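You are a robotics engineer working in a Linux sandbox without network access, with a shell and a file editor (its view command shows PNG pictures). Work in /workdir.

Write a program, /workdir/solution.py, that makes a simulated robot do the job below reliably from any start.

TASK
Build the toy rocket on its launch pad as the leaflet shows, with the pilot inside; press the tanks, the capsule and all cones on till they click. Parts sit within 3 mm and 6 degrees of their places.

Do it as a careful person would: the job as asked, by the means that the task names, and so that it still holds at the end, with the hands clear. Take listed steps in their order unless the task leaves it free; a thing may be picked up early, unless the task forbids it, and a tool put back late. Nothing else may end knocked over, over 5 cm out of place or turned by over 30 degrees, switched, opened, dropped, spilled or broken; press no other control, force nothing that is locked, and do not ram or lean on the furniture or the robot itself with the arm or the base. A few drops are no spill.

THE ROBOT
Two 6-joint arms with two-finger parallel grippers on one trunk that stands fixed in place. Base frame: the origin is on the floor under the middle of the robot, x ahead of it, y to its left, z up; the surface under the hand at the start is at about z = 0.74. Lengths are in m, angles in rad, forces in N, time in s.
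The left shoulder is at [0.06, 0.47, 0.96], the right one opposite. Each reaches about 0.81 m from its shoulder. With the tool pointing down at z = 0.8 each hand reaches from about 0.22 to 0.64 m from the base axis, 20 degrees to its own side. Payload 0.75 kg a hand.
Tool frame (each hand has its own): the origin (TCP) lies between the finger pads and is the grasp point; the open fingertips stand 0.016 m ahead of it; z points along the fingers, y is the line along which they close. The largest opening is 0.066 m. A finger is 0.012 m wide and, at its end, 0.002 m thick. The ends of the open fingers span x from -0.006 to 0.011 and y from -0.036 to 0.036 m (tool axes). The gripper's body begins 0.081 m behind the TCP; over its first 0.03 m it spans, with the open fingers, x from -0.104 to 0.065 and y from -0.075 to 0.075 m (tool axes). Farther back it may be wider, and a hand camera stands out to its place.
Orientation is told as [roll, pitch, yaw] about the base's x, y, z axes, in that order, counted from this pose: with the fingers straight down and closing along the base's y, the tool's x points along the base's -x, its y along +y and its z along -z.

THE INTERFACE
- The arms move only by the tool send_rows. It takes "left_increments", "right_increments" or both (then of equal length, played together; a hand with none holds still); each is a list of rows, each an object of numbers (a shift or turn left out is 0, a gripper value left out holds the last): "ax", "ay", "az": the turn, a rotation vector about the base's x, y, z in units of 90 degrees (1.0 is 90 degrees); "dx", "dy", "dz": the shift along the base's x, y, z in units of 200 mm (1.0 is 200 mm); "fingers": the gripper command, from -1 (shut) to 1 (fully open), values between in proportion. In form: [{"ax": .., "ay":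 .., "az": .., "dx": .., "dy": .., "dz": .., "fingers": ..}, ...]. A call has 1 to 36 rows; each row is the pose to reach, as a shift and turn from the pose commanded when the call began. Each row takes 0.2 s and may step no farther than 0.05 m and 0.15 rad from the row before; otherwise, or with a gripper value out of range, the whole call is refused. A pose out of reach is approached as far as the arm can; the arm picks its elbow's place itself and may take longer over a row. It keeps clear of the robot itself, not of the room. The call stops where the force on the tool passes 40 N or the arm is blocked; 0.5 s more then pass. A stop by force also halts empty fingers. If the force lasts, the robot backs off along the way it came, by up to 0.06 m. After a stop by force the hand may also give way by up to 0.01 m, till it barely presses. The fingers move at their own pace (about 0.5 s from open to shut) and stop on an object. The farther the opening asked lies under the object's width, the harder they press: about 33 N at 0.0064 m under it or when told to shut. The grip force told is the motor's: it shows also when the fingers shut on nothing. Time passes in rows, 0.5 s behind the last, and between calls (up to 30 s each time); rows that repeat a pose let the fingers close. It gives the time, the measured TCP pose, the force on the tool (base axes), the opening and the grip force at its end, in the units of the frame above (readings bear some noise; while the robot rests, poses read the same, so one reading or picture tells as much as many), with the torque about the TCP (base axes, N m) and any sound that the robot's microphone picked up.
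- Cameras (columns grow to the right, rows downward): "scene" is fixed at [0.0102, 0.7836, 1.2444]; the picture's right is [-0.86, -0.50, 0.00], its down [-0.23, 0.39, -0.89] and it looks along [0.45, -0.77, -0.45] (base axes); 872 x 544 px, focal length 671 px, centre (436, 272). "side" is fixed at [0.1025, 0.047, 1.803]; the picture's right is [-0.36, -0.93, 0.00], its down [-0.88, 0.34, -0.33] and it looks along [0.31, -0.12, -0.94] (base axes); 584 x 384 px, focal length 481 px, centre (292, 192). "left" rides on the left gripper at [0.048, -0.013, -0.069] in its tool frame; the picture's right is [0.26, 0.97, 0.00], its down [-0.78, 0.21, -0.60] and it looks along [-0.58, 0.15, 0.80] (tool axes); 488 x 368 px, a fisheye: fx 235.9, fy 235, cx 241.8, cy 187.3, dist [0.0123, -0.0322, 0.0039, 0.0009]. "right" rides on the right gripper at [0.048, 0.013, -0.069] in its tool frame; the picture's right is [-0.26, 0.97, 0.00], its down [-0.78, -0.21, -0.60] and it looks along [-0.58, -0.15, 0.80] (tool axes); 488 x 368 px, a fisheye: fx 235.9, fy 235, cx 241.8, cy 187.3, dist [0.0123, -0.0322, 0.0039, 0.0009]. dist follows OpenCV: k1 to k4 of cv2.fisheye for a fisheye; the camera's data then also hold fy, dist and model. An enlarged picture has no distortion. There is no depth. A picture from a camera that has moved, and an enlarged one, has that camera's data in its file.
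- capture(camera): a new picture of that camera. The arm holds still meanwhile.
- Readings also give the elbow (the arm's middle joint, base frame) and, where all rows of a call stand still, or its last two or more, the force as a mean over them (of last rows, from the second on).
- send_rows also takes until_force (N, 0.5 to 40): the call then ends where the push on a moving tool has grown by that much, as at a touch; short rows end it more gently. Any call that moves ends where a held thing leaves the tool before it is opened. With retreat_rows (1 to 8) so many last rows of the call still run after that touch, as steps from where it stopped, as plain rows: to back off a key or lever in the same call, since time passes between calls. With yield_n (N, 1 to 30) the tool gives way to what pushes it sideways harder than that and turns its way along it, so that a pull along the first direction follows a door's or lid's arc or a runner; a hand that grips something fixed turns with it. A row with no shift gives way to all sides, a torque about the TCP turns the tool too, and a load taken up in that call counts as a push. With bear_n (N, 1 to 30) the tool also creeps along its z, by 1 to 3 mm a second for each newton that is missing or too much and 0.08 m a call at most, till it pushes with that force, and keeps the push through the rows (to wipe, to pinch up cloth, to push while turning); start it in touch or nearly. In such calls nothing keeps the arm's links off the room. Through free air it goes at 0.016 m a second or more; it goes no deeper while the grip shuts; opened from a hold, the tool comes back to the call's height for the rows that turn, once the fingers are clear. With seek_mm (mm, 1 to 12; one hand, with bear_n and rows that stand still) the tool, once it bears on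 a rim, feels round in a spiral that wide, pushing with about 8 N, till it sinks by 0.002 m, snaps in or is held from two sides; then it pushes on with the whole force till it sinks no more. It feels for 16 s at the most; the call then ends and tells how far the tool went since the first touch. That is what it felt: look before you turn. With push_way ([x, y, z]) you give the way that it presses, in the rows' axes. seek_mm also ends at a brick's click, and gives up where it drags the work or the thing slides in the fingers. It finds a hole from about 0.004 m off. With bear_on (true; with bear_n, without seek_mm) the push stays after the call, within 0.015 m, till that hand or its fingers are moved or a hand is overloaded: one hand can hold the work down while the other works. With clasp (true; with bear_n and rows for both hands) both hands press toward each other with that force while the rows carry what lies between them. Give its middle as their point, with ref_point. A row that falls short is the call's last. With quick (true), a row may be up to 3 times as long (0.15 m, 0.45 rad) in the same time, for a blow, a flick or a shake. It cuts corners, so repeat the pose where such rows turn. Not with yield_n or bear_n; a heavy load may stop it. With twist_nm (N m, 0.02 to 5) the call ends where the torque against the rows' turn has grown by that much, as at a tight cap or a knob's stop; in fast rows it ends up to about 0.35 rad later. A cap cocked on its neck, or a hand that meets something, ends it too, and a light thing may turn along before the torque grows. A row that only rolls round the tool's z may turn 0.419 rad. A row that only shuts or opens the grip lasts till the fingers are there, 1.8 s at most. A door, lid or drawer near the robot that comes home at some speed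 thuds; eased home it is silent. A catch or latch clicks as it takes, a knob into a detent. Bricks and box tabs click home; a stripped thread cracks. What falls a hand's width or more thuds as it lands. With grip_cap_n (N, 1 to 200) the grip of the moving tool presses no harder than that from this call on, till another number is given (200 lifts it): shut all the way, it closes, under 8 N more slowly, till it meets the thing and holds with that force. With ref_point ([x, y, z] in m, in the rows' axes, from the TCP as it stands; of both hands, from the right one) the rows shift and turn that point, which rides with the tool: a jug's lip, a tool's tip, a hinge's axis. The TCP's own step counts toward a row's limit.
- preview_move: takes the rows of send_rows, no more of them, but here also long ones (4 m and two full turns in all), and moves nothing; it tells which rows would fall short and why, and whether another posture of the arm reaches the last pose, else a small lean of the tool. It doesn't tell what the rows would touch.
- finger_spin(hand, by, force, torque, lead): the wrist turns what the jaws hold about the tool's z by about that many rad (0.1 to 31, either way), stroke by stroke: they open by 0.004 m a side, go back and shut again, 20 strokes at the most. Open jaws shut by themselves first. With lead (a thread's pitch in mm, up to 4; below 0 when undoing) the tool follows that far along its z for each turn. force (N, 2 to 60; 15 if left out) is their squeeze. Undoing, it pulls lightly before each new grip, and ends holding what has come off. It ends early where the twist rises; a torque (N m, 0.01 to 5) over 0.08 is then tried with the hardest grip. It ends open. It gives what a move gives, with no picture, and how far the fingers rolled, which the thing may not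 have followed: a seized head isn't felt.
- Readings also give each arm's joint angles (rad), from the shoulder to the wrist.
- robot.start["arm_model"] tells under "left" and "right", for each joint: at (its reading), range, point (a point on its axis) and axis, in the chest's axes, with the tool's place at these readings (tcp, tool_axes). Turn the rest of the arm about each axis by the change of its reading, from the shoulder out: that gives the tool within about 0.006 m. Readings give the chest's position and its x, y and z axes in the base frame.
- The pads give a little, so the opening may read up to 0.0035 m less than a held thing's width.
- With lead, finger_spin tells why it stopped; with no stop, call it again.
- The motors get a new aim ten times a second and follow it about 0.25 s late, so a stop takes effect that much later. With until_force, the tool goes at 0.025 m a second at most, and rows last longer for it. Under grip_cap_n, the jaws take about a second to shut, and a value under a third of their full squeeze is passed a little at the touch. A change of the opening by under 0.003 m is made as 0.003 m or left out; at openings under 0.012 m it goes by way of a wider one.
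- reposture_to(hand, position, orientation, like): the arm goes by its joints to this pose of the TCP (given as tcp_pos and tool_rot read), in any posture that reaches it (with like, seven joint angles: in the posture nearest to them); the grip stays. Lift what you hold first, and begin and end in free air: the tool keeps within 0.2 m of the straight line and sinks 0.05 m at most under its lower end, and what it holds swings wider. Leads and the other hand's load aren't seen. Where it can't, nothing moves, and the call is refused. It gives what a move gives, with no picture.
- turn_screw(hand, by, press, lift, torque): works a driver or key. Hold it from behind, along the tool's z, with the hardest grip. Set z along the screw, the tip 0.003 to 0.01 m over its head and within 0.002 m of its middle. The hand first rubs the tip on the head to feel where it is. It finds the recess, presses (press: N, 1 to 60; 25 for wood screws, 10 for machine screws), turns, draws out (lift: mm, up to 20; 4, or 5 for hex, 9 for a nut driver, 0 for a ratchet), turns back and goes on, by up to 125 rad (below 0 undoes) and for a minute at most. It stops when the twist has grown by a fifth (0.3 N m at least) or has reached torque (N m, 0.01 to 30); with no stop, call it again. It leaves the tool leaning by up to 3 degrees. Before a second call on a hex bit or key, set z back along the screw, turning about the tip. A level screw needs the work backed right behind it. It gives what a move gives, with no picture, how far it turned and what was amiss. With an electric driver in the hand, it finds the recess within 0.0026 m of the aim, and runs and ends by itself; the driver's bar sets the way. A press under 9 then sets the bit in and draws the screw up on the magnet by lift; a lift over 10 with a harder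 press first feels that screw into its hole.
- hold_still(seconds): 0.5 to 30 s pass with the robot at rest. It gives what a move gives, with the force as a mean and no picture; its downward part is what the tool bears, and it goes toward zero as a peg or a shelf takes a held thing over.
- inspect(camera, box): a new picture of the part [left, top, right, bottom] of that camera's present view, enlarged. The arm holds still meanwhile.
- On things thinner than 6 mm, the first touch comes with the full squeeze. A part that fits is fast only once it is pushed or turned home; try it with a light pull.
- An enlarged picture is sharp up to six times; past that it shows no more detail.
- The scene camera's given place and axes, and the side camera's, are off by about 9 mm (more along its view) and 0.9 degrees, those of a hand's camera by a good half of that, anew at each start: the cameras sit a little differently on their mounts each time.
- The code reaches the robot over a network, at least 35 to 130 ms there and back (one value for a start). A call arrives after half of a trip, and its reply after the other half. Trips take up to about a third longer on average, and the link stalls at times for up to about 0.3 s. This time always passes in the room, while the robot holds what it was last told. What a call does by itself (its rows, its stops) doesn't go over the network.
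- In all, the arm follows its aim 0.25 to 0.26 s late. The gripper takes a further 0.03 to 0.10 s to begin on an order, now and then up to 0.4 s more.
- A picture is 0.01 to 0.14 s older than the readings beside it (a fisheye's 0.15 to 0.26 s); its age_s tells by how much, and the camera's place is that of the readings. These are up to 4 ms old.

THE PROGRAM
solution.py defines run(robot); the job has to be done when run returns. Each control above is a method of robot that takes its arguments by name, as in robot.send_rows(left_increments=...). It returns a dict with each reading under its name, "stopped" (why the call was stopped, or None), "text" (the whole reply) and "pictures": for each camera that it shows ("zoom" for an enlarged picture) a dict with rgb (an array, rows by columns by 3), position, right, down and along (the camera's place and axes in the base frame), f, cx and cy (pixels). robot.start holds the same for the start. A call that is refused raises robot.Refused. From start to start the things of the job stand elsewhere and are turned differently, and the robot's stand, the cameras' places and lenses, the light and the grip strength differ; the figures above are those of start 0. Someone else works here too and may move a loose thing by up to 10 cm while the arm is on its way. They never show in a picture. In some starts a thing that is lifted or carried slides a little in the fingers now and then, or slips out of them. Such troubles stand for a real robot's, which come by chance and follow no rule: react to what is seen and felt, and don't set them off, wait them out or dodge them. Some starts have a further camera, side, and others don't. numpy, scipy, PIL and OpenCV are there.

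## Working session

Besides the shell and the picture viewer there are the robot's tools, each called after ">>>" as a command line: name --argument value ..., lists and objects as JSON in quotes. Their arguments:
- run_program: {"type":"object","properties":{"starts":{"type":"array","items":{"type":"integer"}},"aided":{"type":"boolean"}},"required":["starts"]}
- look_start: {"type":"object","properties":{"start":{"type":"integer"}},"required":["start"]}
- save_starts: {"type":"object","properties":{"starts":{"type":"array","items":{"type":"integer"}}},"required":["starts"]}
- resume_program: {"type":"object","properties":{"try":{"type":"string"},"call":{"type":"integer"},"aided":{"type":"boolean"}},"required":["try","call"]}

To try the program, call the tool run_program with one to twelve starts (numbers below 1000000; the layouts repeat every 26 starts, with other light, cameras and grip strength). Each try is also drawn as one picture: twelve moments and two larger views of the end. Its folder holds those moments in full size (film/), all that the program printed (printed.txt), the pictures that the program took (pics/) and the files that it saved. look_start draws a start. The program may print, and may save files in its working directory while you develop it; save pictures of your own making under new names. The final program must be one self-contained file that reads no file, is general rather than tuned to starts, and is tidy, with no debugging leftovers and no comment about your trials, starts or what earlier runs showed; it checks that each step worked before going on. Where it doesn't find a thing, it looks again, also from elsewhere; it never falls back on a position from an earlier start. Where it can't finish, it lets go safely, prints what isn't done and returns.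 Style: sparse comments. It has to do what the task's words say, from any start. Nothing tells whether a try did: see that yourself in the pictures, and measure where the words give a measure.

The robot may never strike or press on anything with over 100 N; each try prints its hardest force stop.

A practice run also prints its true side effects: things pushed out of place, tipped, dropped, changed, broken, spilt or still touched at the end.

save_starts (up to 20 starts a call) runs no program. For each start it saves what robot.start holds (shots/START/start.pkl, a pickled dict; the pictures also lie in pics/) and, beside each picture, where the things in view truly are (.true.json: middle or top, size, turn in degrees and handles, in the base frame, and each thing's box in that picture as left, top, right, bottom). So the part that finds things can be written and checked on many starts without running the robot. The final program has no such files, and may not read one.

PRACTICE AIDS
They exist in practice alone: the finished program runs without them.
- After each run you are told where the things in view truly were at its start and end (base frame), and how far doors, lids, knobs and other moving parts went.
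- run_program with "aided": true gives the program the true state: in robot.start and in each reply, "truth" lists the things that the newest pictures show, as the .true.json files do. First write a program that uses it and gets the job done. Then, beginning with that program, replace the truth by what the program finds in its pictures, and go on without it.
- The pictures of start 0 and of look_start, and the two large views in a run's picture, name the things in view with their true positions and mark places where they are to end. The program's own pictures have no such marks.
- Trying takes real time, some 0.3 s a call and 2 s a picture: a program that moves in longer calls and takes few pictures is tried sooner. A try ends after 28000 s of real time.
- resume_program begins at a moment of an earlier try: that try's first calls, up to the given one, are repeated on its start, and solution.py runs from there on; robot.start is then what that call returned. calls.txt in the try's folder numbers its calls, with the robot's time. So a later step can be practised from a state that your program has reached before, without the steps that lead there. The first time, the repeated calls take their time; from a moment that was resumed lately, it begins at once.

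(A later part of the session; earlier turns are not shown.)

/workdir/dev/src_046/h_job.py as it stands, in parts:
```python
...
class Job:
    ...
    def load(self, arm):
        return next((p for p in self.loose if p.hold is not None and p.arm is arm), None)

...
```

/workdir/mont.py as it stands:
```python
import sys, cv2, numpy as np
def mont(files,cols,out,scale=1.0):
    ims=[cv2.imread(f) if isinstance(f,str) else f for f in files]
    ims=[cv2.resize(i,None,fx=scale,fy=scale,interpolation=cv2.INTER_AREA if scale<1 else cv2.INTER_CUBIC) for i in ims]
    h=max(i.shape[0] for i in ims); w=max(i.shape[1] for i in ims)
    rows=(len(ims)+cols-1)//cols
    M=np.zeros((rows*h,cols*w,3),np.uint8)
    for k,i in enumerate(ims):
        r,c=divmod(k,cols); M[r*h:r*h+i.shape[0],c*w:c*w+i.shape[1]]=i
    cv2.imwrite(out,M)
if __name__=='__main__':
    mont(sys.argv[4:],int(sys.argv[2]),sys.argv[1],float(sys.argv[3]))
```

>>> run_program --starts '[129,130,131,132,133,134,135,136,137,138,139,140]'

```text
start 129: the program ran to its end; ended at 1254 s after 677 calls; force stops 0; side effects: rocket pad on the floor; rocket engine on the floor; rocket tail on the floor; rocket fin3 on the floor; rocket low on the floor; rocket cone0 on the floor; picture: runs/046_start129/film.png
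truly, at the start (base frame, m): launch pad middle [0.573, 0.097, 0.768], turned -53.0 degrees; engine bell middle [0.454, 0.5, 0.756], turned 158.0 degrees; tail section middle [0.486, 0.415, 0.773], turned -98.0 degrees; rocket fin middle [0.465, -0.112, 0.777], turned -88.0 degrees; rocket fin middle [0.469, -0.232, 0.777], turned -88.0 degrees; rocket fin middle [0.517, -0.11, 0.777], turned -88.0 degrees; rocket fin middle [0.521, -0.23, 0.777], turned -88.0 degrees; side booster middle [0.644, -0.068, 0.805], turned -88.0 degrees; side booster middle [0.65, -0.268, 0.805], turned -88.0 degrees; booster yoke middle [0.605, -0.169, 0.763], turned -88.0 degrees; toy pilot middle [0.626, 0.437, 0.762], turned 154.0 degrees; fuel tank middle [0.474, 0.328, 0.774], turned -98.0 degrees; booster cone middle [0.626, -0.315, 0.758], turned -4.0 degrees; booster cone middle [0.467, -0.306, 0.761], turned -176.0 degrees; oxygen tank middle [0.604, 0.549, 0.765], turned -167.0 degrees; adapter cone middle [0.569, 0.404, 0.761], turned -98.0 degrees
truly, at the end (base frame, m): launch pad middle [0.474, -0.164, 0.028], turned -61.0 degrees; engine bell middle [0.474, -0.164, 0.026], turned 42.0 degrees; tail section middle [0.275, -0.024, 0.051], turned 53.0 degrees; rocket fin middle [0.274, -0.022, 0.091], turned -50.0 degrees; rocket fin middle [0.237, -0.037, 0.053], turned -144.0 degrees; rocket fin middle [0.298, 0.01, 0.053], turned 39.0 degrees; rocket fin middle [0.26, -0.005, 0.018], turned 130.0 degrees; side booster middle [0.255, -0.059, 0.062], turned 32.0 degrees; side booster middle [0.309, -0.007, 0.029], turned 31.0 degrees; booster yoke middle [0.31, -0.07, 0.034], turned 44.0 degrees; toy pilot middle [0.626, 0.437, 0.762], turned 154.0 degrees; fuel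 tank middle [0.302, -0.058, 0.038], turned -150.0 degrees; booster cone middle [0.348, -0.057, 0.012], turned -130.0 degrees; booster cone middle [0.294, -0.11, 0.045], turned 37.0 degrees; oxygen tank middle [0.324, -0.088, 0.028], turned -127.0 degrees; adapter cone middle [0.382, -0.329, 0.755], turned -153.0 degrees
Trouble: the launch pad does not show clearly.
Trouble: the left arm stopped in row 19 (left hand): the held thing left the tool; the commanded pose is now the measured one.
Trouble: the adapter and the rocket do not show as they should.
Trouble: the launch pad is not in sight.
Trouble: the launch pad is not in sight.
Trouble: the launch pad is not in sight.
Trouble: the launch pad is not in sight.
Trouble: the launch pad is not in sight.
Trouble: the launch pad is not in sight.
Not done: the launch pad is not in sight; still to go on: adapter, capsule, pilot, nose.

start 130: the program ran to its end; ended at 957 s after 578 calls; force stops 0; side effects: none; picture: runs/046_start130/film.png
truly, at the start (base frame, m): launch pad middle [0.454, -0.064, 0.768], turned -80.0 degrees; engine bell middle [0.379, 0.411, 0.754], turned 82.0 degrees; tail section middle [0.361, 0.303, 0.773], turned -5.0 degrees; rocket fin middle [0.37, -0.288, 0.777], turned -78.0 degrees; rocket fin middle [0.395, -0.405, 0.777], turned -78.0 degrees; rocket fin middle [0.421, -0.277, 0.777], turned -78.0 degrees; rocket fin middle [0.446, -0.394, 0.777], turned -78.0 degrees; side booster middle [0.538, -0.212, 0.805], turned -78.0 degrees; side booster middle [0.58, -0.408, 0.805], turned -78.0 degrees; booster yoke middle [0.518, -0.319, 0.763], turned -78.0 degrees; toy pilot middle [0.526, 0.288, 0.762], turned -69.0 degrees; fuel tank middle [0.368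, 0.177, 0.774], turned -90.0 degrees; booster cone middle [0.473, -0.226, 0.761], turned -78.0 degrees; booster cone middle [0.309, -0.259, 0.758], turned -41.0 degrees; oxygen tank middle [0.577, 0.384, 0.767], turned -15.0 degrees; adapter cone middle [0.452, 0.265, 0.761], turned -90.0 degrees
truly, at the end (base frame, m): launch pad middle [0.373, -0.026, 0.768], turned 150.0 degrees; engine bell middle [0.373, -0.026, 0.766], turned 129.0 degrees; tail section middle [0.373, -0.026, 0.803], turned -120.0 degrees; rocket fin middle [0.363, 0.011, 0.788], turned 105.0 degrees; rocket fin middle [0.336, -0.036, 0.788], turned -165.0 degrees; rocket fin middle [0.41, -0.016, 0.788], turned 15.0 degrees; rocket fin middle [0.382, -0.063, 0.788], turned -75.0 degrees; side booster middle [0.409, -0.046, 0.815], turned -108.0 degrees; side booster middle [0.338, -0.005, 0.815], turned -19.0 degrees; booster yoke middle [0.373, -0.026, 0.863], turned -30.0 degrees; toy pilot middle [0.374, -0.025, 0.948], turned -55.0 degrees; fuel tank middle [0.373, -0.026, 0.848], turned -135.0 degrees; booster cone middle [0.409, -0.046, 0.881], turned -109.0 degrees; booster cone middle [0.338, -0.005, 0.881], turned -117.0 degrees; oxygen tank middle [0.373, -0.026, 0.887], turned -61.0 degrees; adapter cone middle [0.373, -0.026, 0.913], turned -76.0 degrees
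The rocket is built.

start 131: the program ran to its end; ended at 969 s after 549 calls; force stops 0; side effects: none; picture: runs/046_start131/film.png
truly, at the start (base frame, m): launch pad middle [0.605, 0.034, 0.768], turned -82.0 degrees; engine bell middle [0.655, 0.422, 0.756], turned -158.0 degrees; tail section middle [0.46, 0.292, 0.773], turned -82.0 degrees; rocket fin middle [0.466, -0.18, 0.777], turned -95.0 degrees; rocket fin middle [0.455, -0.3, 0.777], turned -95.0 degrees; rocket fin middle [0.517, -0.185, 0.777], turned -95.0 degrees; rocket fin middle [0.507, -0.304, 0.777], turned -95.0 degrees; side booster middle [0.648, -0.157, 0.805], turned -95.0 degrees; side booster middle [0.631, -0.357, 0.805], turned -95.0 degrees; booster yoke middle [0.598, -0.253, 0.763], turned -95.0 degrees; toy pilot middle [0.559, 0.366, 0.762], turned 41.0 degrees; fuel tank middle [0.472, 0.205, 0.774], turned -82.0 degrees; booster cone middle [0.582, -0.152, 0.761], turned -95.0 degrees; booster cone middle [0.463, -0.411, 0.755], turned -149.0 degrees; oxygen tank middle [0.537, 0.43, 0.767], turned 41.0 degrees; adapter cone middle [0.543, 0.303, 0.761], turned -82.0 degrees
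truly, at the end (base frame, m): launch pad middle [0.429, -0.013, 0.768], turned 144.0 degrees; engine bell middle [0.43, -0.013, 0.766], turned -42.0 degrees; tail section middle [0.43, -0.014, 0.803], turned 144.0 degrees; rocket fin middle [0.436, -0.052, 0.788], turned -81.0 degrees; rocket fin middle [0.392, -0.02, 0.788], turned -171.0 degrees; rocket fin middle [0.424, 0.024, 0.788], turned 99.0 degrees; rocket fin middle [0.467, -0.008, 0.788], turned 9.0 degrees; side booster middle [0.397, 0.01, 0.815], turned -102.0 degrees; side booster middle [0.463, -0.037, 0.815], turned -26.0 degrees; booster yoke middle [0.43, -0.013, 0.863], turned -36.0 degrees; toy pilot middle [0.43, -0.013, 0.948], turned 47.0 degrees; fuel tank middle [0.43, -0.014, 0.848], turned -58.0 degrees; booster cone middle [0.463, -0.037, 0.881], turned -55.0 degrees; booster cone middle [0.397, 0.01, 0.881], turned 145.0 degrees; oxygen tank middle [0.43, -0.014, 0.887], turned 50.0 degrees; adapter cone middle [0.43, -0.014, 0.913], turned -57.0 degrees
The rocket is built.

start 132: the program ran to its end; ended at 1056 s after 579 calls; force stops 0; side effects: none; picture: runs/046_start132/film.png
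truly, at the start (base frame, m): launch pad middle [0.54, -0.008, 0.768], turned -70.0 degrees; engine bell middle [0.437, 0.408, 0.754], turned 126.0 degrees; tail section middle [0.468, 0.265, 0.773], turned -90.0 degrees; rocket fin middle [0.454, -0.244, 0.777], turned -88.0 degrees; rocket fin middle [0.459, -0.364, 0.777], turned -88.0 degrees; rocket fin middle [0.506, -0.242, 0.777], turned -88.0 degrees; rocket fin middle [0.511, -0.362, 0.777], turned -88.0 degrees; side booster middle [0.633, -0.198, 0.805], turned -88.0 degrees; side booster middle [0.641, -0.398, 0.805], turned -88.0 degrees; booster yoke middle [0.595, -0.299, 0.763], turned -88.0 degrees; toy pilot middle [0.634, 0.309, 0.762], turned -90.0 degrees; fuel tank middle [0.468, 0.177, 0.774], turned -90.0 degrees; booster cone middle [0.409, -0.424, 0.758], turned -64.0 degrees; booster cone middle [0.547, -0.444, 0.759], turned 85.0 degrees; oxygen tank middle [0.539, 0.395, 0.767], turned 77.0 degrees; adapter cone middle [0.576, 0.292, 0.761], turned -52.0 degrees
truly, at the end (base frame, m): launch pad middle [0.423, -0.028, 0.768], turned 143.0 degrees; engine bell middle [0.423, -0.028, 0.766], turned 169.0 degrees; tail section middle [0.423, -0.028, 0.803], turned 144.0 degrees; rocket fin middle [0.428, -0.066, 0.788], turned -81.0 degrees; rocket fin middle [0.461, -0.022, 0.788], turned 9.0 degrees; rocket fin middle [0.417, 0.01, 0.788], turned 99.0 degrees; rocket fin middle [0.385, -0.034, 0.788], turned -171.0 degrees; side booster middle [0.39, -0.003, 0.815], turned -93.0 degrees; side booster middle [0.456, -0.052, 0.815], turned -19.0 degrees; booster yoke middle [0.423, -0.027, 0.863], turned -36.0 degrees; toy pilot middle [0.424, -0.028, 0.948], turned -77.0 degrees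; fuel tank middle [0.423, -0.028, 0.848], turned -155.0 degrees; booster cone middle [0.456, -0.052, 0.881], turned -175.0 degrees; booster cone middle [0.39, -0.003, 0.881], turned -87.0 degrees; oxygen tank middle [0.423, -0.028, 0.887], turned -18.0 degrees; adapter cone middle [0.423, -0.028, 0.913], turned -131.0 degrees
The rocket is built.

start 133: the program ran to its end; ended at 1009 s after 558 calls; force stops 0; side effects: none; picture: runs/046_start133/film.png
truly, at the start (base frame, m): launch pad middle [0.394, -0.096, 0.768], turned -73.0 degrees; engine bell middle [0.27, 0.284, 0.755], turned 154.0 degrees; tail section middle [0.322, 0.217, 0.773], turned -90.0 degrees; rocket fin middle [0.334, -0.291, 0.777], turned -107.0 degrees; rocket fin middle [0.298, -0.406, 0.777], turned -107.0 degrees; rocket fin middle [0.383, -0.307, 0.777], turned -107.0 degrees; rocket fin middle [0.347, -0.421, 0.777], turned -107.0 degrees; side booster middle [0.517, -0.308, 0.805], turned -107.0 degrees; side booster middle [0.457, -0.499, 0.805], turned -107.0 degrees; booster yoke middle [0.447, -0.391, 0.763], turned -107.0 degrees; toy pilot middle [0.464, 0.122, 0.762], turned 157.0 degrees; fuel tank middle [0.322, 0.129, 0.774], turned -90.0 degrees; booster cone middle [0.454, -0.289, 0.761], turned -107.0 degrees; booster cone middle [0.368, -0.49, 0.761], turned 138.0 degrees; oxygen tank middle [0.511, 0.342, 0.767], turned -12.0 degrees; adapter cone middle [0.436, 0.274, 0.761], turned -16.0 degrees
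truly, at the end (base frame, m): launch pad middle [0.394, -0.031, 0.768], turned 141.0 degrees; engine bell middle [0.394, -0.031, 0.766], turned 145.0 degrees; tail section middle [0.394, -0.032, 0.803], turned 141.0 degrees; rocket fin middle [0.356, -0.036, 0.788], turned -174.0 degrees; rocket fin middle [0.398, -0.07, 0.788], turned -84.0 degrees; rocket fin middle [0.39, 0.006, 0.788], turned 96.0 degrees; rocket fin middle [0.432, -0.028, 0.788], turned 6.0 degrees; side booster middle [0.426, -0.057, 0.816], turned -26.0 degrees; side booster middle [0.362, -0.006, 0.815], turned -26.0 degrees; booster yoke middle [0.394, -0.031, 0.863], turned 141.0 degrees; toy pilot middle [0.394, -0.031, 0.948], turned 105.0 degrees; fuel tank middle [0.394, -0.032, 0.848], turned -159.0 degrees; booster cone middle [0.426, -0.057, 0.881], turned -89.0 degrees; booster cone middle [0.362, -0.006, 0.881], turned -6.0 degrees; oxygen tank middle [0.394, -0.032, 0.887], turned -96.0 degrees; adapter cone middle [0.394, -0.032, 0.913], turned -144.0 degrees
The rocket is built.

start 134: the program ran to its end; ended at 1065 s after 632 calls; force stops 0; side effects: none; picture: runs/046_start134/film.png
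truly, at the start (base frame, m): launch pad middle [0.478, 0.012, 0.768], turned -79.0 degrees; engine bell middle [0.367, 0.378, 0.756], turned -96.0 degrees; tail section middle [0.359, 0.29, 0.773], turned -96.0 degrees; rocket fin middle [0.363, -0.244, 0.777], turned -88.0 degrees; rocket fin middle [0.368, -0.364, 0.777], turned -88.0 degrees; rocket fin middle [0.415, -0.242, 0.777], turned -88.0 degrees; rocket fin middle [0.42, -0.362, 0.777], turned -88.0 degrees; side booster middle [0.541, -0.198, 0.805], turned -88.0 degrees; side booster middle [0.549, -0.398, 0.805], turned -88.0 degrees; booster yoke middle [0.503, -0.3, 0.763], turned -88.0 degrees; toy pilot middle [0.542, 0.259, 0.762], turned -174.0 degrees; fuel tank middle [0.35, 0.202, 0.774], turned -96.0 degrees; booster cone middle [0.314, -0.318, 0.758], turned 13.0 degrees; booster cone middle [0.437, -0.436, 0.761], turned 74.0 degrees; oxygen tank middle [0.486, 0.363, 0.767], turned 161.0 degrees; adapter cone middle [0.442, 0.282, 0.761], turned -96.0 degrees
truly, at the end (base frame, m): launch pad middle [0.377, -0.012, 0.768], turned 150.0 degrees; engine bell middle [0.376, -0.012, 0.766], turned -5.0 degrees; tail section middle [0.377, -0.012, 0.803], turned 150.0 degrees; rocket fin middle [0.367, 0.025, 0.788], turned 105.0 degrees; rocket fin middle [0.34, -0.022, 0.788], turned -165.0 degrees; rocket fin middle [0.387, -0.049, 0.788], turned -75.0 degrees; rocket fin middle [0.414, -0.002, 0.788], turned 15.0 degrees; side booster middle [0.341, 0.009, 0.815], turned -58.0 degrees; side booster middle [0.412, -0.032, 0.815], turned -108.0 degrees; booster yoke middle [0.377, -0.012, 0.863], turned -30.0 degrees; toy pilot middle [0.376, -0.013, 0.948], turned 180.0 degrees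; fuel tank middle [0.377, -0.012, 0.848], turned -65.0 degrees; booster cone middle [0.341, 0.009, 0.881], turned -7.0 degrees; booster cone middle [0.412, -0.032, 0.881], turned 1.0 degrees; oxygen tank middle [0.377, -0.012, 0.887], turned 177.0 degrees; adapter cone middle [0.377, -0.012, 0.913], turned -80.0 degrees
The rocket is built.

start 135: the program ran to its end; ended at 1053 s after 596 calls; force stops 0; side effects: none; picture: runs/046_start135/film.png
truly, at the start (base frame, m): launch pad middle [0.619, 0.086, 0.768], turned -101.0 degrees; engine bell middle [0.632, 0.504, 0.755], turned 160.0 degrees; tail section middle [0.468, 0.365, 0.773], turned -90.0 degrees; rocket fin middle [0.465, -0.144, 0.777], turned -90.0 degrees; rocket fin middle [0.465, -0.264, 0.777], turned -90.0 degrees; rocket fin middle [0.517, -0.145, 0.777], turned -90.0 degrees; rocket fin middle [0.517, -0.265, 0.777], turned -90.0 degrees; side booster middle [0.646, -0.107, 0.805], turned -90.0 degrees; side booster middle [0.645, -0.307, 0.805], turned -90.0 degrees; booster yoke middle [0.603, -0.206, 0.763], turned -90.0 degrees; toy pilot middle [0.631, 0.374, 0.762], turned -16.0 degrees; fuel tank middle [0.468, 0.277, 0.774], turned -90.0 degrees; booster cone middle [0.429, -0.362, 0.755], turned 36.0 degrees; booster cone middle [0.533, -0.35, 0.759], turned -86.0 degrees; oxygen tank middle [0.461, 0.509, 0.766], turned 122.0 degrees; adapter cone middle [0.552, 0.365, 0.761], turned -90.0 degrees
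truly, at the end (base frame, m): launch pad middle [0.432, 0.049, 0.768], turned 113.0 degrees; engine bell middle [0.433, 0.048, 0.766], turned -100.0 degrees; tail section middle [0.432, 0.048, 0.803], turned 113.0 degrees; rocket fin middle [0.446, 0.084, 0.788], turned 68.0 degrees; rocket fin middle [0.397, 0.063, 0.788], turned 158.0 degrees; rocket fin middle [0.468, 0.034, 0.788], turned -22.0 degrees; rocket fin middle [0.418, 0.013, 0.788], turned -112.0 degrees; side booster middle [0.417, 0.087, 0.815], turned -31.0 degrees; side booster middle [0.448, 0.011, 0.815], turned -44.0 degrees; booster yoke middle [0.432, 0.049, 0.863], turned -67.0 degrees; toy pilot middle [0.433, 0.048, 0.948], turned -55.0 degrees; fuel tank middle [0.432, 0.048, 0.848], turned -155.0 degrees; booster cone middle [0.448, 0.011, 0.881], turned -151.0 degrees; booster cone middle [0.417, 0.087, 0.881], turned 58.0 degrees; oxygen tank middle [0.432, 0.048, 0.887], turned 84.0 degrees; adapter cone middle [0.432, 0.048, 0.913], turned -111.0 degrees
The rocket is built.

start 136: the program ran to its end; ended at 1010 s after 581 calls; force stops 0; side effects: none; picture: runs/046_start136/film.png
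truly, at the start (base frame, m): launch pad middle [0.556, 0.002, 0.768], turned -111.0 degrees; engine bell middle [0.6, 0.367, 0.756], turned 103.0 degrees; tail section middle [0.399, 0.321, 0.773], turned 170.0 degrees; rocket fin middle [0.406, -0.25, 0.777], turned -88.0 degrees; rocket fin middle [0.411, -0.37, 0.777], turned -88.0 degrees; rocket fin middle [0.458, -0.248, 0.777], turned -88.0 degrees; rocket fin middle [0.463, -0.368, 0.777], turned -88.0 degrees; side booster middle [0.584, -0.204, 0.805], turned -88.0 degrees; side booster middle [0.593, -0.404, 0.805], turned -88.0 degrees; booster yoke middle [0.546, -0.306, 0.763], turned -88.0 degrees; toy pilot middle [0.58, 0.286, 0.762], turned 129.0 degrees; fuel tank middle [0.418, 0.177, 0.774], turned -90.0 degrees; booster cone middle [0.518, -0.207, 0.761], turned -88.0 degrees; booster cone middle [0.502, -0.44, 0.761], turned -159.0 degrees; oxygen tank middle [0.462, 0.413, 0.765], turned 70.0 degrees; adapter cone middle [0.518, 0.32, 0.761], turned -74.0 degrees
truly, at the end (base frame, m): launch pad middle [0.371, -0.021, 0.768], turned 149.0 degrees; engine bell middle [0.371, -0.02, 0.766], turned -151.0 degrees; tail section middle [0.371, -0.021, 0.803], turned 59.0 degrees; rocket fin middle [0.362, 0.016, 0.788], turned 104.0 degrees; rocket fin middle [0.334, -0.031, 0.788], turned -166.0 degrees; rocket fin middle [0.381, -0.058, 0.788], turned -76.0 degrees; rocket fin middle [0.408, -0.011, 0.788], turned 14.0 degrees; side booster middle [0.336, 0.001, 0.815], turned -102.0 degrees; side booster middle [0.407, -0.042, 0.815], turned -89.0 degrees; booster yoke middle [0.372, -0.021, 0.863], turned -31.0 degrees; toy pilot middle [0.372, -0.02, 0.948], turned 57.0 degrees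; fuel tank middle [0.371, -0.021, 0.848], turned -60.0 degrees; booster cone middle [0.407, -0.042, 0.881], turned -103.0 degrees; booster cone middle [0.336, 0.001, 0.881], turned -99.0 degrees; oxygen tank middle [0.371, -0.021, 0.887], turned -35.0 degrees; adapter cone middle [0.371, -0.021, 0.913], turned -45.0 degrees
The rocket is built.

start 137: the program ran to its end; ended at 1141 s after 618 calls; force stops 0; side effects: none; picture: runs/046_start137/film.png
truly, at the start (base frame, m): launch pad middle [0.526, 0.017, 0.768], turned -96.0 degrees; engine bell middle [0.407, 0.362, 0.754], turned -48.0 degrees; tail section middle [0.473, 0.259, 0.773], turned -86.0 degrees; rocket fin middle [0.478, -0.201, 0.777], turned -108.0 degrees; rocket fin middle [0.44, -0.315, 0.777], turned -108.0 degrees; rocket fin middle [0.527, -0.217, 0.777], turned -108.0 degrees; rocket fin middle [0.49, -0.331, 0.777], turned -108.0 degrees; side booster middle [0.661, -0.22, 0.805], turned -108.0 degrees; side booster middle [0.599, -0.41, 0.805], turned -108.0 degrees; booster yoke middle [0.59, -0.302, 0.763], turned -108.0 degrees; toy pilot middle [0.62, 0.173, 0.762], turned 136.0 degrees; fuel tank middle [0.479, 0.171, 0.774], turned -86.0 degrees; booster cone middle [0.598, -0.199, 0.761], turned -108.0 degrees; booster cone middle [0.498, -0.403, 0.761], turned 144.0 degrees; oxygen tank middle [0.597, 0.347, 0.767], turned 12.0 degrees; adapter cone middle [0.557, 0.265, 0.761], turned -86.0 degrees
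truly, at the end (base frame, m): launch pad middle [0.421, -0.029, 0.768], turned 146.0 degrees; engine bell middle [0.421, -0.029, 0.766], turned -125.0 degrees; tail section middle [0.421, -0.03, 0.803], turned 146.0 degrees; rocket fin middle [0.459, -0.022, 0.788], turned 11.0 degrees; rocket fin middle [0.384, -0.037, 0.788], turned -169.0 degrees; rocket fin middle [0.429, -0.067, 0.788], turned -79.0 degrees; rocket fin middle [0.414, 0.008, 0.788], turned 101.0 degrees; side booster middle [0.387, -0.006, 0.815], turned -125.0 degrees; side booster middle [0.455, -0.052, 0.815], turned -52.0 degrees; booster yoke middle [0.421, -0.029, 0.863], turned -35.0 degrees; toy pilot middle [0.421, -0.03, 0.948], turned 88.0 degrees; fuel tank middle [0.421, -0.03, 0.848], turned -59.0 degrees; booster cone middle [0.455, -0.052, 0.881], turned -140.0 degrees; booster cone middle [0.387, -0.006, 0.881], turned -174.0 degrees; oxygen tank middle [0.421, -0.03, 0.887], turned 37.0 degrees; adapter cone middle [0.421, -0.03, 0.913], turned -74.0 degrees
Trouble: the left arm stopped in row 4 (left hand): the held thing left the tool; the commanded pose is now the measured one.
The rocket is built.

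start 138: the program ran to its end; ended at 1014 s after 583 calls; force stops 0; side effects: none; picture: runs/046_start138/film.png
truly, at the start (base frame, m): launch pad middle [0.524, 0.008, 0.768], turned -94.0 degrees; engine bell middle [0.472, 0.45, 0.756], turned 12.0 degrees; tail section middle [0.464, 0.32, 0.773], turned -98.0 degrees; rocket fin middle [0.464, -0.184, 0.777], turned -90.0 degrees; rocket fin middle [0.464, -0.304, 0.777], turned -90.0 degrees; rocket fin middle [0.516, -0.184, 0.777], turned -90.0 degrees; rocket fin middle [0.516, -0.304, 0.777], turned -90.0 degrees; side booster middle [0.644, -0.146, 0.805], turned -90.0 degrees; side booster middle [0.644, -0.346, 0.805], turned -90.0 degrees; booster yoke middle [0.602, -0.246, 0.763], turned -90.0 degrees; toy pilot middle [0.6, 0.21, 0.762], turned 176.0 degrees; fuel tank middle [0.453, 0.233, 0.774], turned -98.0 degrees; booster cone middle [0.408, -0.243, 0.758], turned -154.0 degrees; booster cone middle [0.43, -0.325, 0.761], turned 80.0 degrees; oxygen tank middle [0.613, 0.403, 0.767], turned 4.0 degrees; adapter cone middle [0.548, 0.309, 0.761], turned -98.0 degrees
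truly, at the end (base frame, m): launch pad middle [0.422, -0.012, 0.768], turned 146.0 degrees; engine bell middle [0.422, -0.013, 0.766], turned 116.0 degrees; tail section middle [0.422, -0.012, 0.803], turned 147.0 degrees; rocket fin middle [0.415, 0.025, 0.788], turned 102.0 degrees; rocket fin middle [0.459, -0.004, 0.788], turned 12.0 degrees; rocket fin middle [0.43, -0.05, 0.788], turned -78.0 degrees; rocket fin middle [0.385, -0.02, 0.788], turned -168.0 degrees; side booster middle [0.388, 0.011, 0.815], turned -139.0 degrees; side booster middle [0.457, -0.035, 0.815], turned -79.0 degrees; booster yoke middle [0.422, -0.012, 0.863], turned -33.0 degrees; toy pilot middle [0.422, -0.012, 0.948], turned 109.0 degrees; fuel tank middle [0.422, -0.012, 0.848], turned -161.0 degrees; booster cone middle [0.388, 0.011, 0.881], turned 93.0 degrees; booster cone middle [0.457, -0.035, 0.881], turned -74.0 degrees; oxygen tank middle [0.422, -0.012, 0.887], turned -59.0 degrees; adapter cone middle [0.422, -0.012, 0.913], turned -86.0 degrees
The rocket is built.

start 139: the program ran to its end; ended at 980 s after 551 calls; force stops 0; side effects: none; picture: runs/046_start139/film.png
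truly, at the start (base frame, m): launch pad middle [0.545, -0.036, 0.768], turned -103.0 degrees; engine bell middle [0.61, 0.412, 0.754], turned 67.0 degrees; tail section middle [0.434, 0.235, 0.773], turned -78.0 degrees; rocket fin middle [0.432, -0.256, 0.777], turned -85.0 degrees; rocket fin middle [0.442, -0.376, 0.777], turned -85.0 degrees; rocket fin middle [0.484, -0.252, 0.777], turned -85.0 degrees; rocket fin middle [0.494, -0.372, 0.777], turned -85.0 degrees; side booster middle [0.609, -0.203, 0.805], turned -85.0 degrees; side booster middle [0.625, -0.403, 0.805], turned -85.0 degrees; booster yoke middle [0.575, -0.307, 0.763], turned -85.0 degrees; toy pilot middle [0.615, 0.307, 0.762], turned -84.0 degrees; fuel tank middle [0.452, 0.149, 0.774], turned -78.0 degrees; booster cone middle [0.543, -0.209, 0.761], turned -85.0 degrees; booster cone middle [0.548, -0.393, 0.761], turned 162.0 degrees; oxygen tank middle [0.363, 0.301, 0.766], turned -80.0 degrees; adapter cone middle [0.516, 0.253, 0.761], turned -78.0 degrees
truly, at the end (base frame, m): launch pad middle [0.374, -0.029, 0.768], turned 145.0 degrees; engine bell middle [0.374, -0.029, 0.766], turned 141.0 degrees; tail section middle [0.374, -0.029, 0.803], turned 145.0 degrees; rocket fin middle [0.411, -0.022, 0.788], turned 10.0 degrees; rocket fin middle [0.336, -0.036, 0.788], turned -170.0 degrees; rocket fin middle [0.367, 0.008, 0.788], turned 100.0 degrees; rocket fin middle [0.381, -0.067, 0.788], turned -80.0 degrees; side booster middle [0.34, -0.005, 0.815], turned -59.0 degrees; side booster middle [0.407, -0.053, 0.815], turned 15.0 degrees; booster yoke middle [0.374, -0.029, 0.863], turned -35.0 degrees; toy pilot middle [0.374, -0.029, 0.948], turned -151.0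 degrees; fuel tank middle [0.374, -0.029, 0.848], turned -52.0 degrees; booster cone middle [0.407, -0.053, 0.881], turned -14.0 degrees; booster cone middle [0.34, -0.005, 0.881], turned -110.0 degrees; oxygen tank middle [0.374, -0.029, 0.887], turned 7.0 degrees; adapter cone middle [0.374, -0.029, 0.913], turned -67.0 degrees
The rocket is built.

start 140: the program ran to its end; ended at 1126 s after 634 calls; force stops 0; side effects: none; picture: runs/046_start140/film.png
truly, at the start (base frame, m): launch pad middle [0.578, -0.041, 0.768], turned -75.0 degrees; engine bell middle [0.431, 0.338, 0.756], turned 84.0 degrees; tail section middle [0.468, 0.265, 0.773], turned -90.0 degrees; rocket fin middle [0.475, -0.253, 0.777], turned -100.0 degrees; rocket fin middle [0.453, -0.371, 0.777], turned -100.0 degrees; rocket fin middle [0.526, -0.262, 0.777], turned -100.0 degrees; rocket fin middle [0.504, -0.38, 0.777], turned -100.0 degrees; side booster middle [0.659, -0.247, 0.805], turned -100.0 degrees; side booster middle [0.623, -0.444, 0.805], turned -100.0 degrees; booster yoke middle [0.599, -0.338, 0.763], turned -100.0 degrees; toy pilot middle [0.634, 0.309, 0.762], turned -90.0 degrees; fuel tank middle [0.468, 0.177, 0.774], turned -90.0 degrees; booster cone middle [0.414, -0.277, 0.758], turned -61.0 degrees; booster cone middle [0.453, -0.459, 0.758], turned -122.0 degrees; oxygen tank middle [0.67, 0.381, 0.767], turned -76.0 degrees; adapter cone middle [0.552, 0.265, 0.761], turned -90.0 degrees
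truly, at the end (base frame, m): launch pad middle [0.42, -0.028, 0.768], turned 145.0 degrees; engine bell middle [0.42, -0.028, 0.766], turned -51.0 degrees; tail section middle [0.42, -0.028, 0.803], turned 145.0 degrees; rocket fin middle [0.458, -0.021, 0.788], turned 10.0 degrees; rocket fin middle [0.383, -0.035, 0.788], turned -170.0 degrees; rocket fin middle [0.427, -0.065, 0.788], turned -80.0 degrees; rocket fin middle [0.413, 0.01, 0.788], turned 100.0 degrees; side booster middle [0.386, -0.005, 0.815], turned -96.0 degrees; side booster middle [0.454, -0.051, 0.815], turned -78.0 degrees; booster yoke middle [0.42, -0.028, 0.863], turned -35.0 degrees; toy pilot middle [0.42, -0.028, 0.948], turned -159.0 degrees; fuel tank middle [0.42, -0.028, 0.848], turned -155.0 degrees; booster cone middle [0.454, -0.051, 0.881], turned 175.0 degrees; booster cone middle [0.386, -0.005, 0.881], turned 21.0 degrees; oxygen tank middle [0.42, -0.028, 0.887], turned -127.0 degrees; adapter cone middle [0.42, -0.028, 0.913], turned -81.0 degrees
Trouble: the pad is not where it was.
The rocket is built.
```

View /workdir/runs/046_start129/film.png

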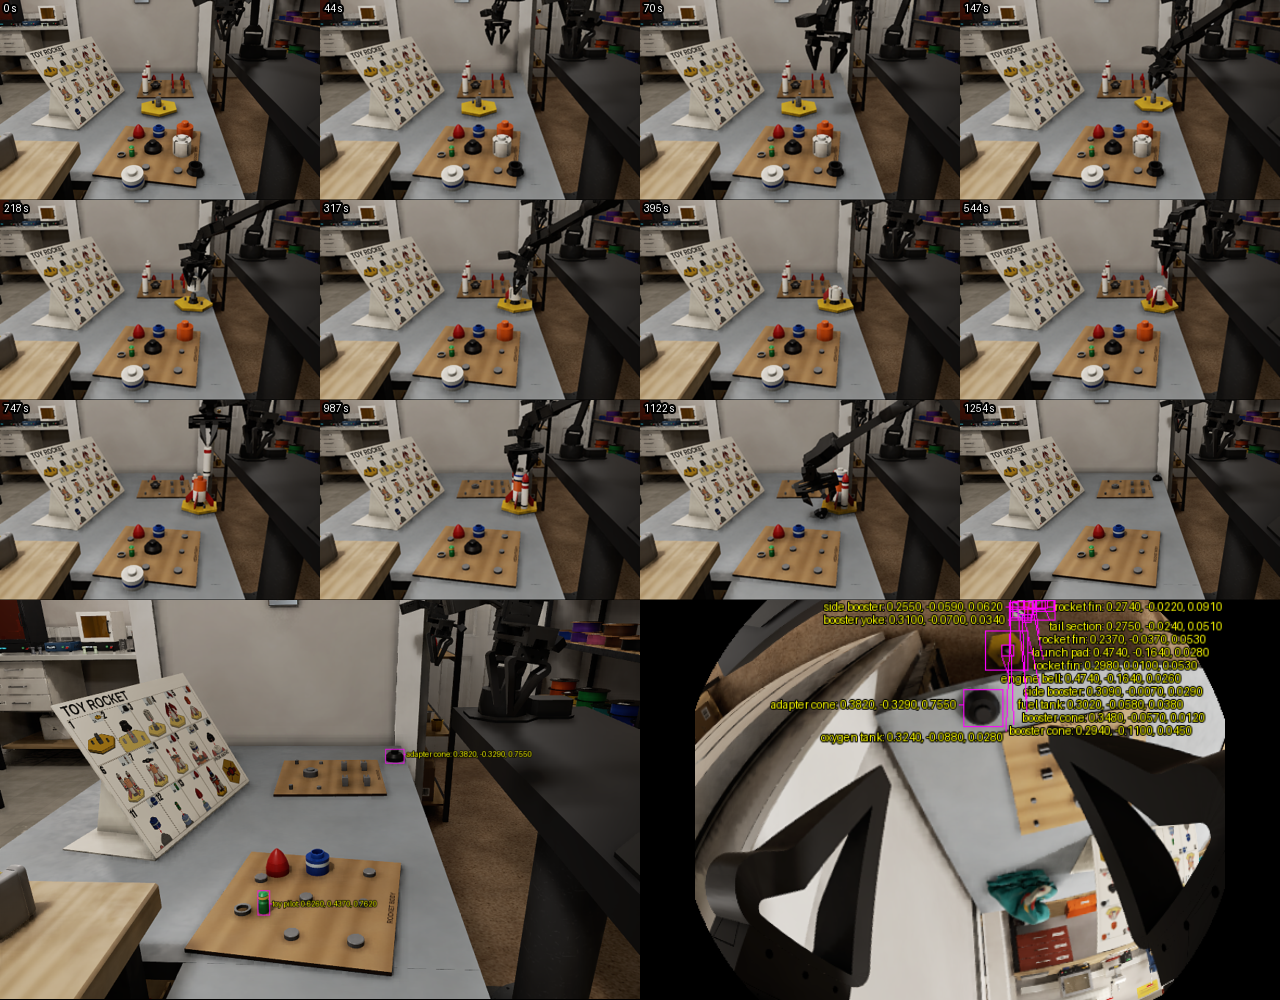

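```bash
cd /workdir; ls runs/046_start129/ runs/046_start129/film; ls runs/046_start129/pics/*.png | tail -60 | xargs -n1 basename | tr '\n' ' '; grep -n "" runs/046_start129/calls.txt | sed -n 560,640p | cut -d: -f2- | tr '\n' ';'
```

```text
runs/046_start129/:
calls.txt
film
film.png
pics
printed.txt
solution.py

runs/046_start129/film:
00_0s.png
01_44s.png
02_70s.png
03_147s.png
04_218s.png
05_317s.png
06_395s.png
07_544s.png
08_747s.png
09_987s.png
10_1122s.png
11_1254s.png
528_zoom.png 537_zoom.png 540_zoom.png 542_zoom.png 544_zoom.png 548_zoom.png 550_zoom.png 552_zoom.png 555_zoom.png 557_zoom.png 565_zoom.png 569_zoom.png 571_zoom.png 573_zoom.png 579_zoom.png 583_zoom.png 585_zoom.png 587_zoom.png 589_zoom.png 591_zoom.png 594_zoom.png 596_zoom.png 606_zoom.png 608_zoom.png 610_zoom.png 616_zoom.png 625_left.png 627_left.png 629_left.png 632_left.png 634_zoom.png 636_zoom.png 638_zoom.png 641_zoom.png 643_zoom.png 649_zoom.png 652_zoom.png 657_zoom.png 659_zoom.png 661_zoom.png 667_zoom.png 673_zoom.png 679_left.png 681_left.png 683_left.png 687_left.png 689_left.png 691_left.png 695_left.png 697_left.png 699_left.png 703_left.png 705_left.png 707_left.png 711_left.png 713_left.png 715_left.png 719_left.png 721_left.png 723_left.png 560 1006.1 s send_rows;561 1006.2 s inspect;562 1007.6 s send_rows;563 1008.8 s send_rows;564 1010.0 s send_rows;565 1011.3 s send_rows;566 1012.5 s send_rows;567 1012.6 s inspect;568 1014.4 s send_rows;569 1016.0 s send_rows;570 1020.9 s send_rows;571 1021.7 s send_rows;572 1022.9 s send_rows;573 1023.9 s send_rows;574 1024.8 s reposture_to;575 1027.8 s send_rows;576 1027.9 s capture;577 1030.6 s send_rows;578 1030.7 s capture;579 1034.6 s send_rows;580 1034.7 s capture;581 1040.6 s send_rows;582 1040.7 s capture;583 1076.5 s send_rows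;584 1076.6 s inspect;585 1080.7 s send_rows;586 1080.8 s inspect;587 1084.3 s send_rows;588 1084.4 s inspect;589 1121.8 s send_rows;590 1121.9 s inspect;591 1124.3 s send_rows;592 1124.4 s inspect;593 1125.8 s send_rows;594 1127.0 s send_rows;595 1128.2 s send_rows;596 1129.4 s send_rows;597 1130.7 s send_rows;598 1130.8 s inspect;599 1132.6 s send_rows;600 1134.2 s send_rows;601 1134.3 s inspect;602 1145.5 s send_rows;603 1149.1 s send_rows;604 1151.5 s send_rows;605 1153.8 s send_rows;606 1153.9 s inspect;607 1156.0 s send_rows;608 1156.1 s inspect;609 1158.3 s send_rows;610 1158.4 s inspect;611 1159.8 s send_rows;612 1161.1 s send_rows;613 1162.3 s send_rows;614 1163.5 s send_rows;615 1164.7 s send_rows;616 1164.8 s inspect;617 1166.5 s send_rows;618 1167.5 s send_rows;619 1168.9 s send_rows;620 1175.4 s send_rows;621 1180.7 s send_rows;622 1180.8 s inspect;623 1183.8 s send_rows;624 1184.8 s send_rows;625 1189.0 s send_rows;626 1191.7 s send_rows;627 1191.8 s capture;628 1193.6 s send_rows;629 1193.7 s capture;630 1196.2 s send_rows;631 1196.3 s capture;632 1197.2 s send_rows;633 1198.2 s send_rows;634 1200.0 s send_rows;635 1200.2 s capture;636 1202.2 s send_rows;637 1202.3 s capture;638 1204.8 s send_rows;639 1204.9 s capture;640 1205.8 s send_rows;
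```

```bash
cd /workdir; python - <<'E'
from mont import mont
import json,numpy as np
R='/workdir/runs/046_start129/pics/'
ns=['616_zoom','641_zoom','643_zoom','649_zoom','652_zoom','657_zoom','659_zoom','661_zoom','667_zoom','673_zoom','679_left','681_left']
mont([R+n+'.png' for n in ns],4,'/workdir/v/a.png',0.75)
for n in ns:
    j=json.load(open(R+n+'.json')); print(n,{k:(np.round(v,3).tolist() if k in('position','along') else v) for k,v in j.items() if k in('position','along','camera','f')})
E
cat runs/046_start129/printed.txt
```

```text
616_zoom {'position': [0.506, 0.398, 0.826], 'along': [0.75, 0.135, -0.647], 'f': 579.6}
641_zoom {'position': [0.481, 0.256, 0.857], 'along': [0.14, -0.916, -0.375], 'f': 377.9}
643_zoom {'position': [0.487, 0.253, 0.841], 'along': [0.14, -0.916, -0.375], 'f': 621.2}
649_zoom {'position': [0.48, 0.254, 0.812], 'along': [0.14, -0.916, -0.375], 'f': 584.6}
652_zoom {'position': [0.48, 0.254, 0.848], 'along': [0.145, -0.916, -0.375], 'f': 510.7}
657_zoom {'position': [0.288, -0.136, 1.098], 'along': [0.487, -0.348, -0.801], 'f': 458.3}
659_zoom {'position': [0.285, -0.134, 1.095], 'along': [0.474, -0.343, -0.811], 'f': 714.7}
661_zoom {'position': [0.285, -0.135, 1.08], 'along': [0.472, -0.342, -0.812], 'f': 728.5}
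667_zoom {'position': [0.286, -0.135, 1.05], 'along': [0.472, -0.343, -0.812], 'f': 575.7}
673_zoom {'position': [0.356, 0.012, 0.975], 'along': [0.681, 0.623, -0.385], 'f': 387.4}
679_left {'position': [0.23, 0.161, 1.05], 'along': [0.675, -0.318, -0.666], 'f': 235.9}
681_left {'position': [0.292, 0.232, 1.047], 'along': [0.676, -0.326, -0.66], 'f': 235.9}
Trouble: the launch pad does not show clearly.
Trouble: the left arm stopped in row 19 (left hand): the held thing left the tool; the commanded pose is now the measured one.
Trouble: the adapter and the rocket do not show as they should.
Trouble: the launch pad is not in sight.
Trouble: the launch pad is not in sight.
Trouble: the launch pad is not in sight.
Trouble: the launch pad is not in sight.
Trouble: the launch pad is not in sight.
Trouble: the launch pad is not in sight.
Not done: the launch pad is not in sight; still to go on: adapter, capsule, pilot, nose.
```

View /workdir/v/a.png

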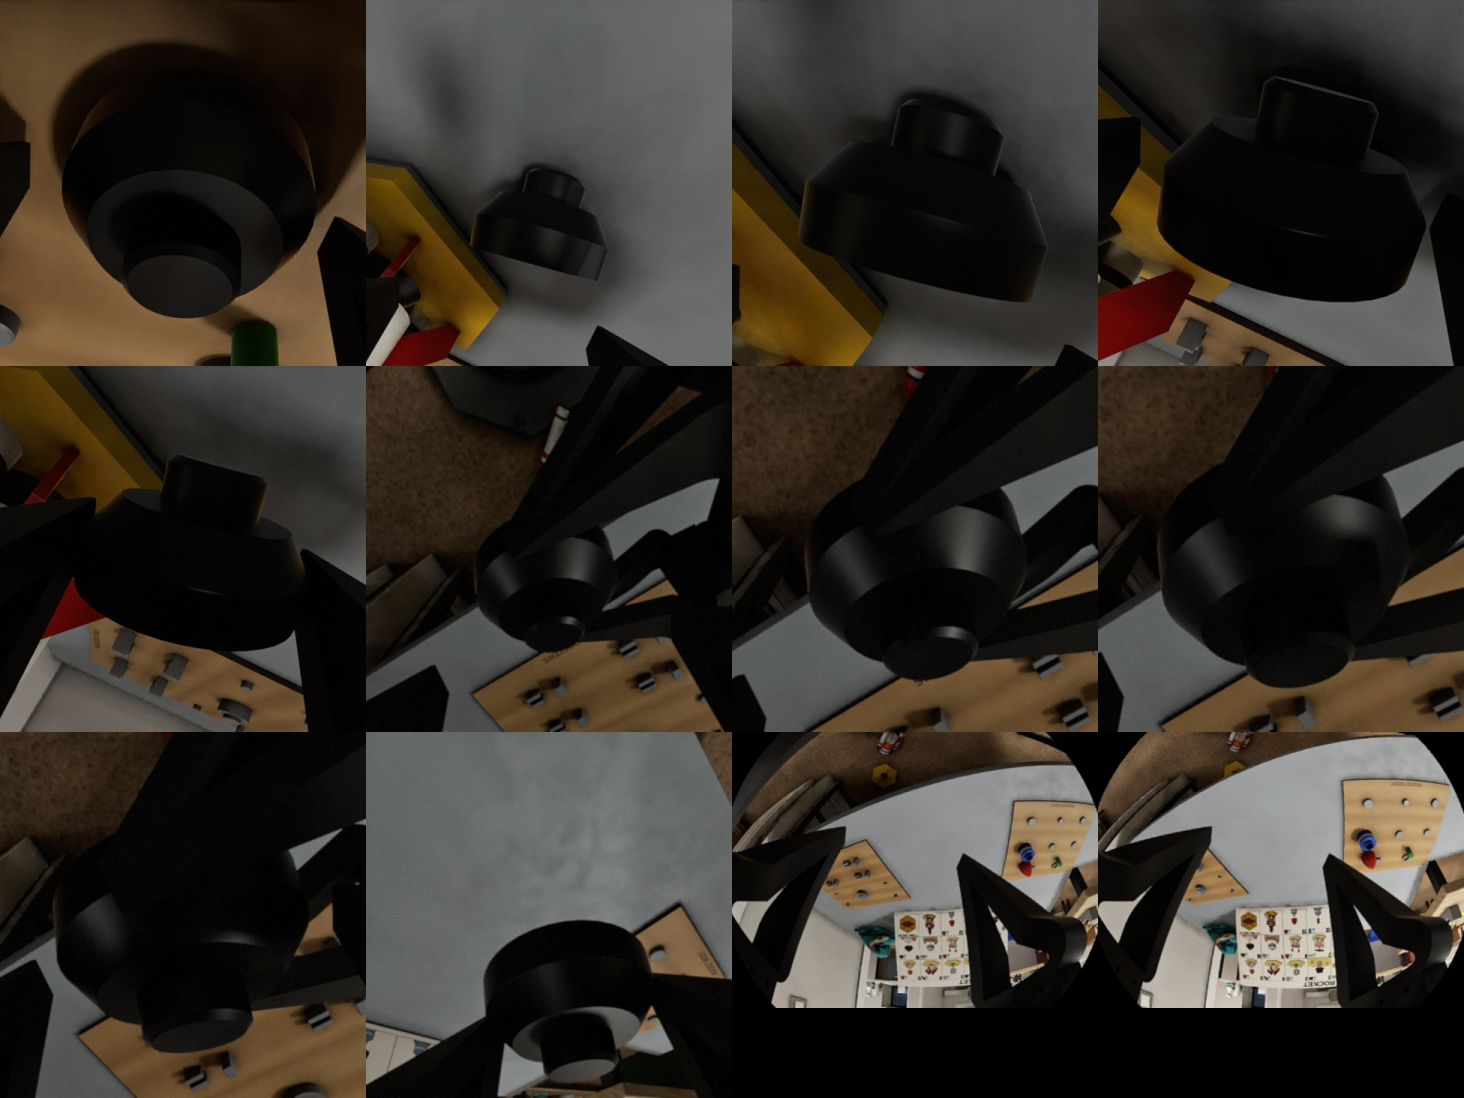

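```bash
cd /workdir; for r in runs/03[89]* runs/04[0-2]*; do n=$(grep -c "^== " $r/log.txt 2>/dev/null); l=$(grep -E "^== (oxygen|pilot)" $r/log.txt 2>/dev/null | awk '{print $2":"$4}' | tr '\n' ' '); [ -n "$l" ] && echo $r $n $l; done | head -50; sed -n '/^class Survey/,/def tinted/p' src/f_search.py | head -50
```

```text
runs/038_start121 19 oxygen:440 pilot:541
runs/041_start11 19 oxygen:553 pilot:650
runs/041_start12 19 oxygen:559 pilot:655
runs/041_start14 19 oxygen:472 pilot:604
runs/041_start16 19 oxygen:535 pilot:719
runs/041_start18 19 oxygen:513 pilot:648
runs/041_start22 19 oxygen:487 pilot:688
runs/041_start4 19 oxygen:476 pilot:553
runs/041_start6 19 oxygen:463 pilot:550
runs/042_start22 19 oxygen:537 pilot:674
runs/042_start25 19 oxygen:577 pilot:653
runs/042_start27 17 oxygen:492
runs/042_start28 19 oxygen:553 pilot:706
runs/042_start29 19 oxygen:601 pilot:764
runs/042_start33 19 oxygen:510 pilot:596
runs/042_start39 19 oxygen:452 pilot:532
runs/042_start5 19 oxygen:581 pilot:808
class Survey:
    """Whole pictures taken from several sides, read on a grid that lies over the table."""

    LOW, STEP, CELL, SIZE = np.array([0.0, -0.765]), 0.003, 15, (315, 510)

    def __init__(self, views):
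        self.views = views
        v, u = np.mgrid[:views[0].size[1], :views[0].size[0]]
        self.clear = [view.inside(np.dstack([u, v]), 3) & ~covered(view, [view.hand])[..., FINGER] for view in views]

    @classmethod
    def point(cls, i, j, z):
        return np.stack(np.broadcast_arrays(cls.LOW[0] + cls.STEP * i, cls.LOW[1] + cls.STEP * j, z), -1)

    @classmethod
    def grid(cls, z):
        return cls.point(*np.indices(cls.SIZE), z)

    @classmethod
    def index(cls, P):
        ij = np.round((np.asarray(P)[..., :2] - cls.LOW) / cls.STEP).astype(int)
        return tuple(np.moveaxis(np.clip(ij, 0, np.array(cls.SIZE) - 1), -1, 0))

    def pixels(self, k, uv):
        u, v = np.moveaxis(np.clip(np.round(uv), 0, self.views[k].size - 1).astype(int), -1, 0)
        return v, u

    def tinted(self, colour, z, slack=1):
```

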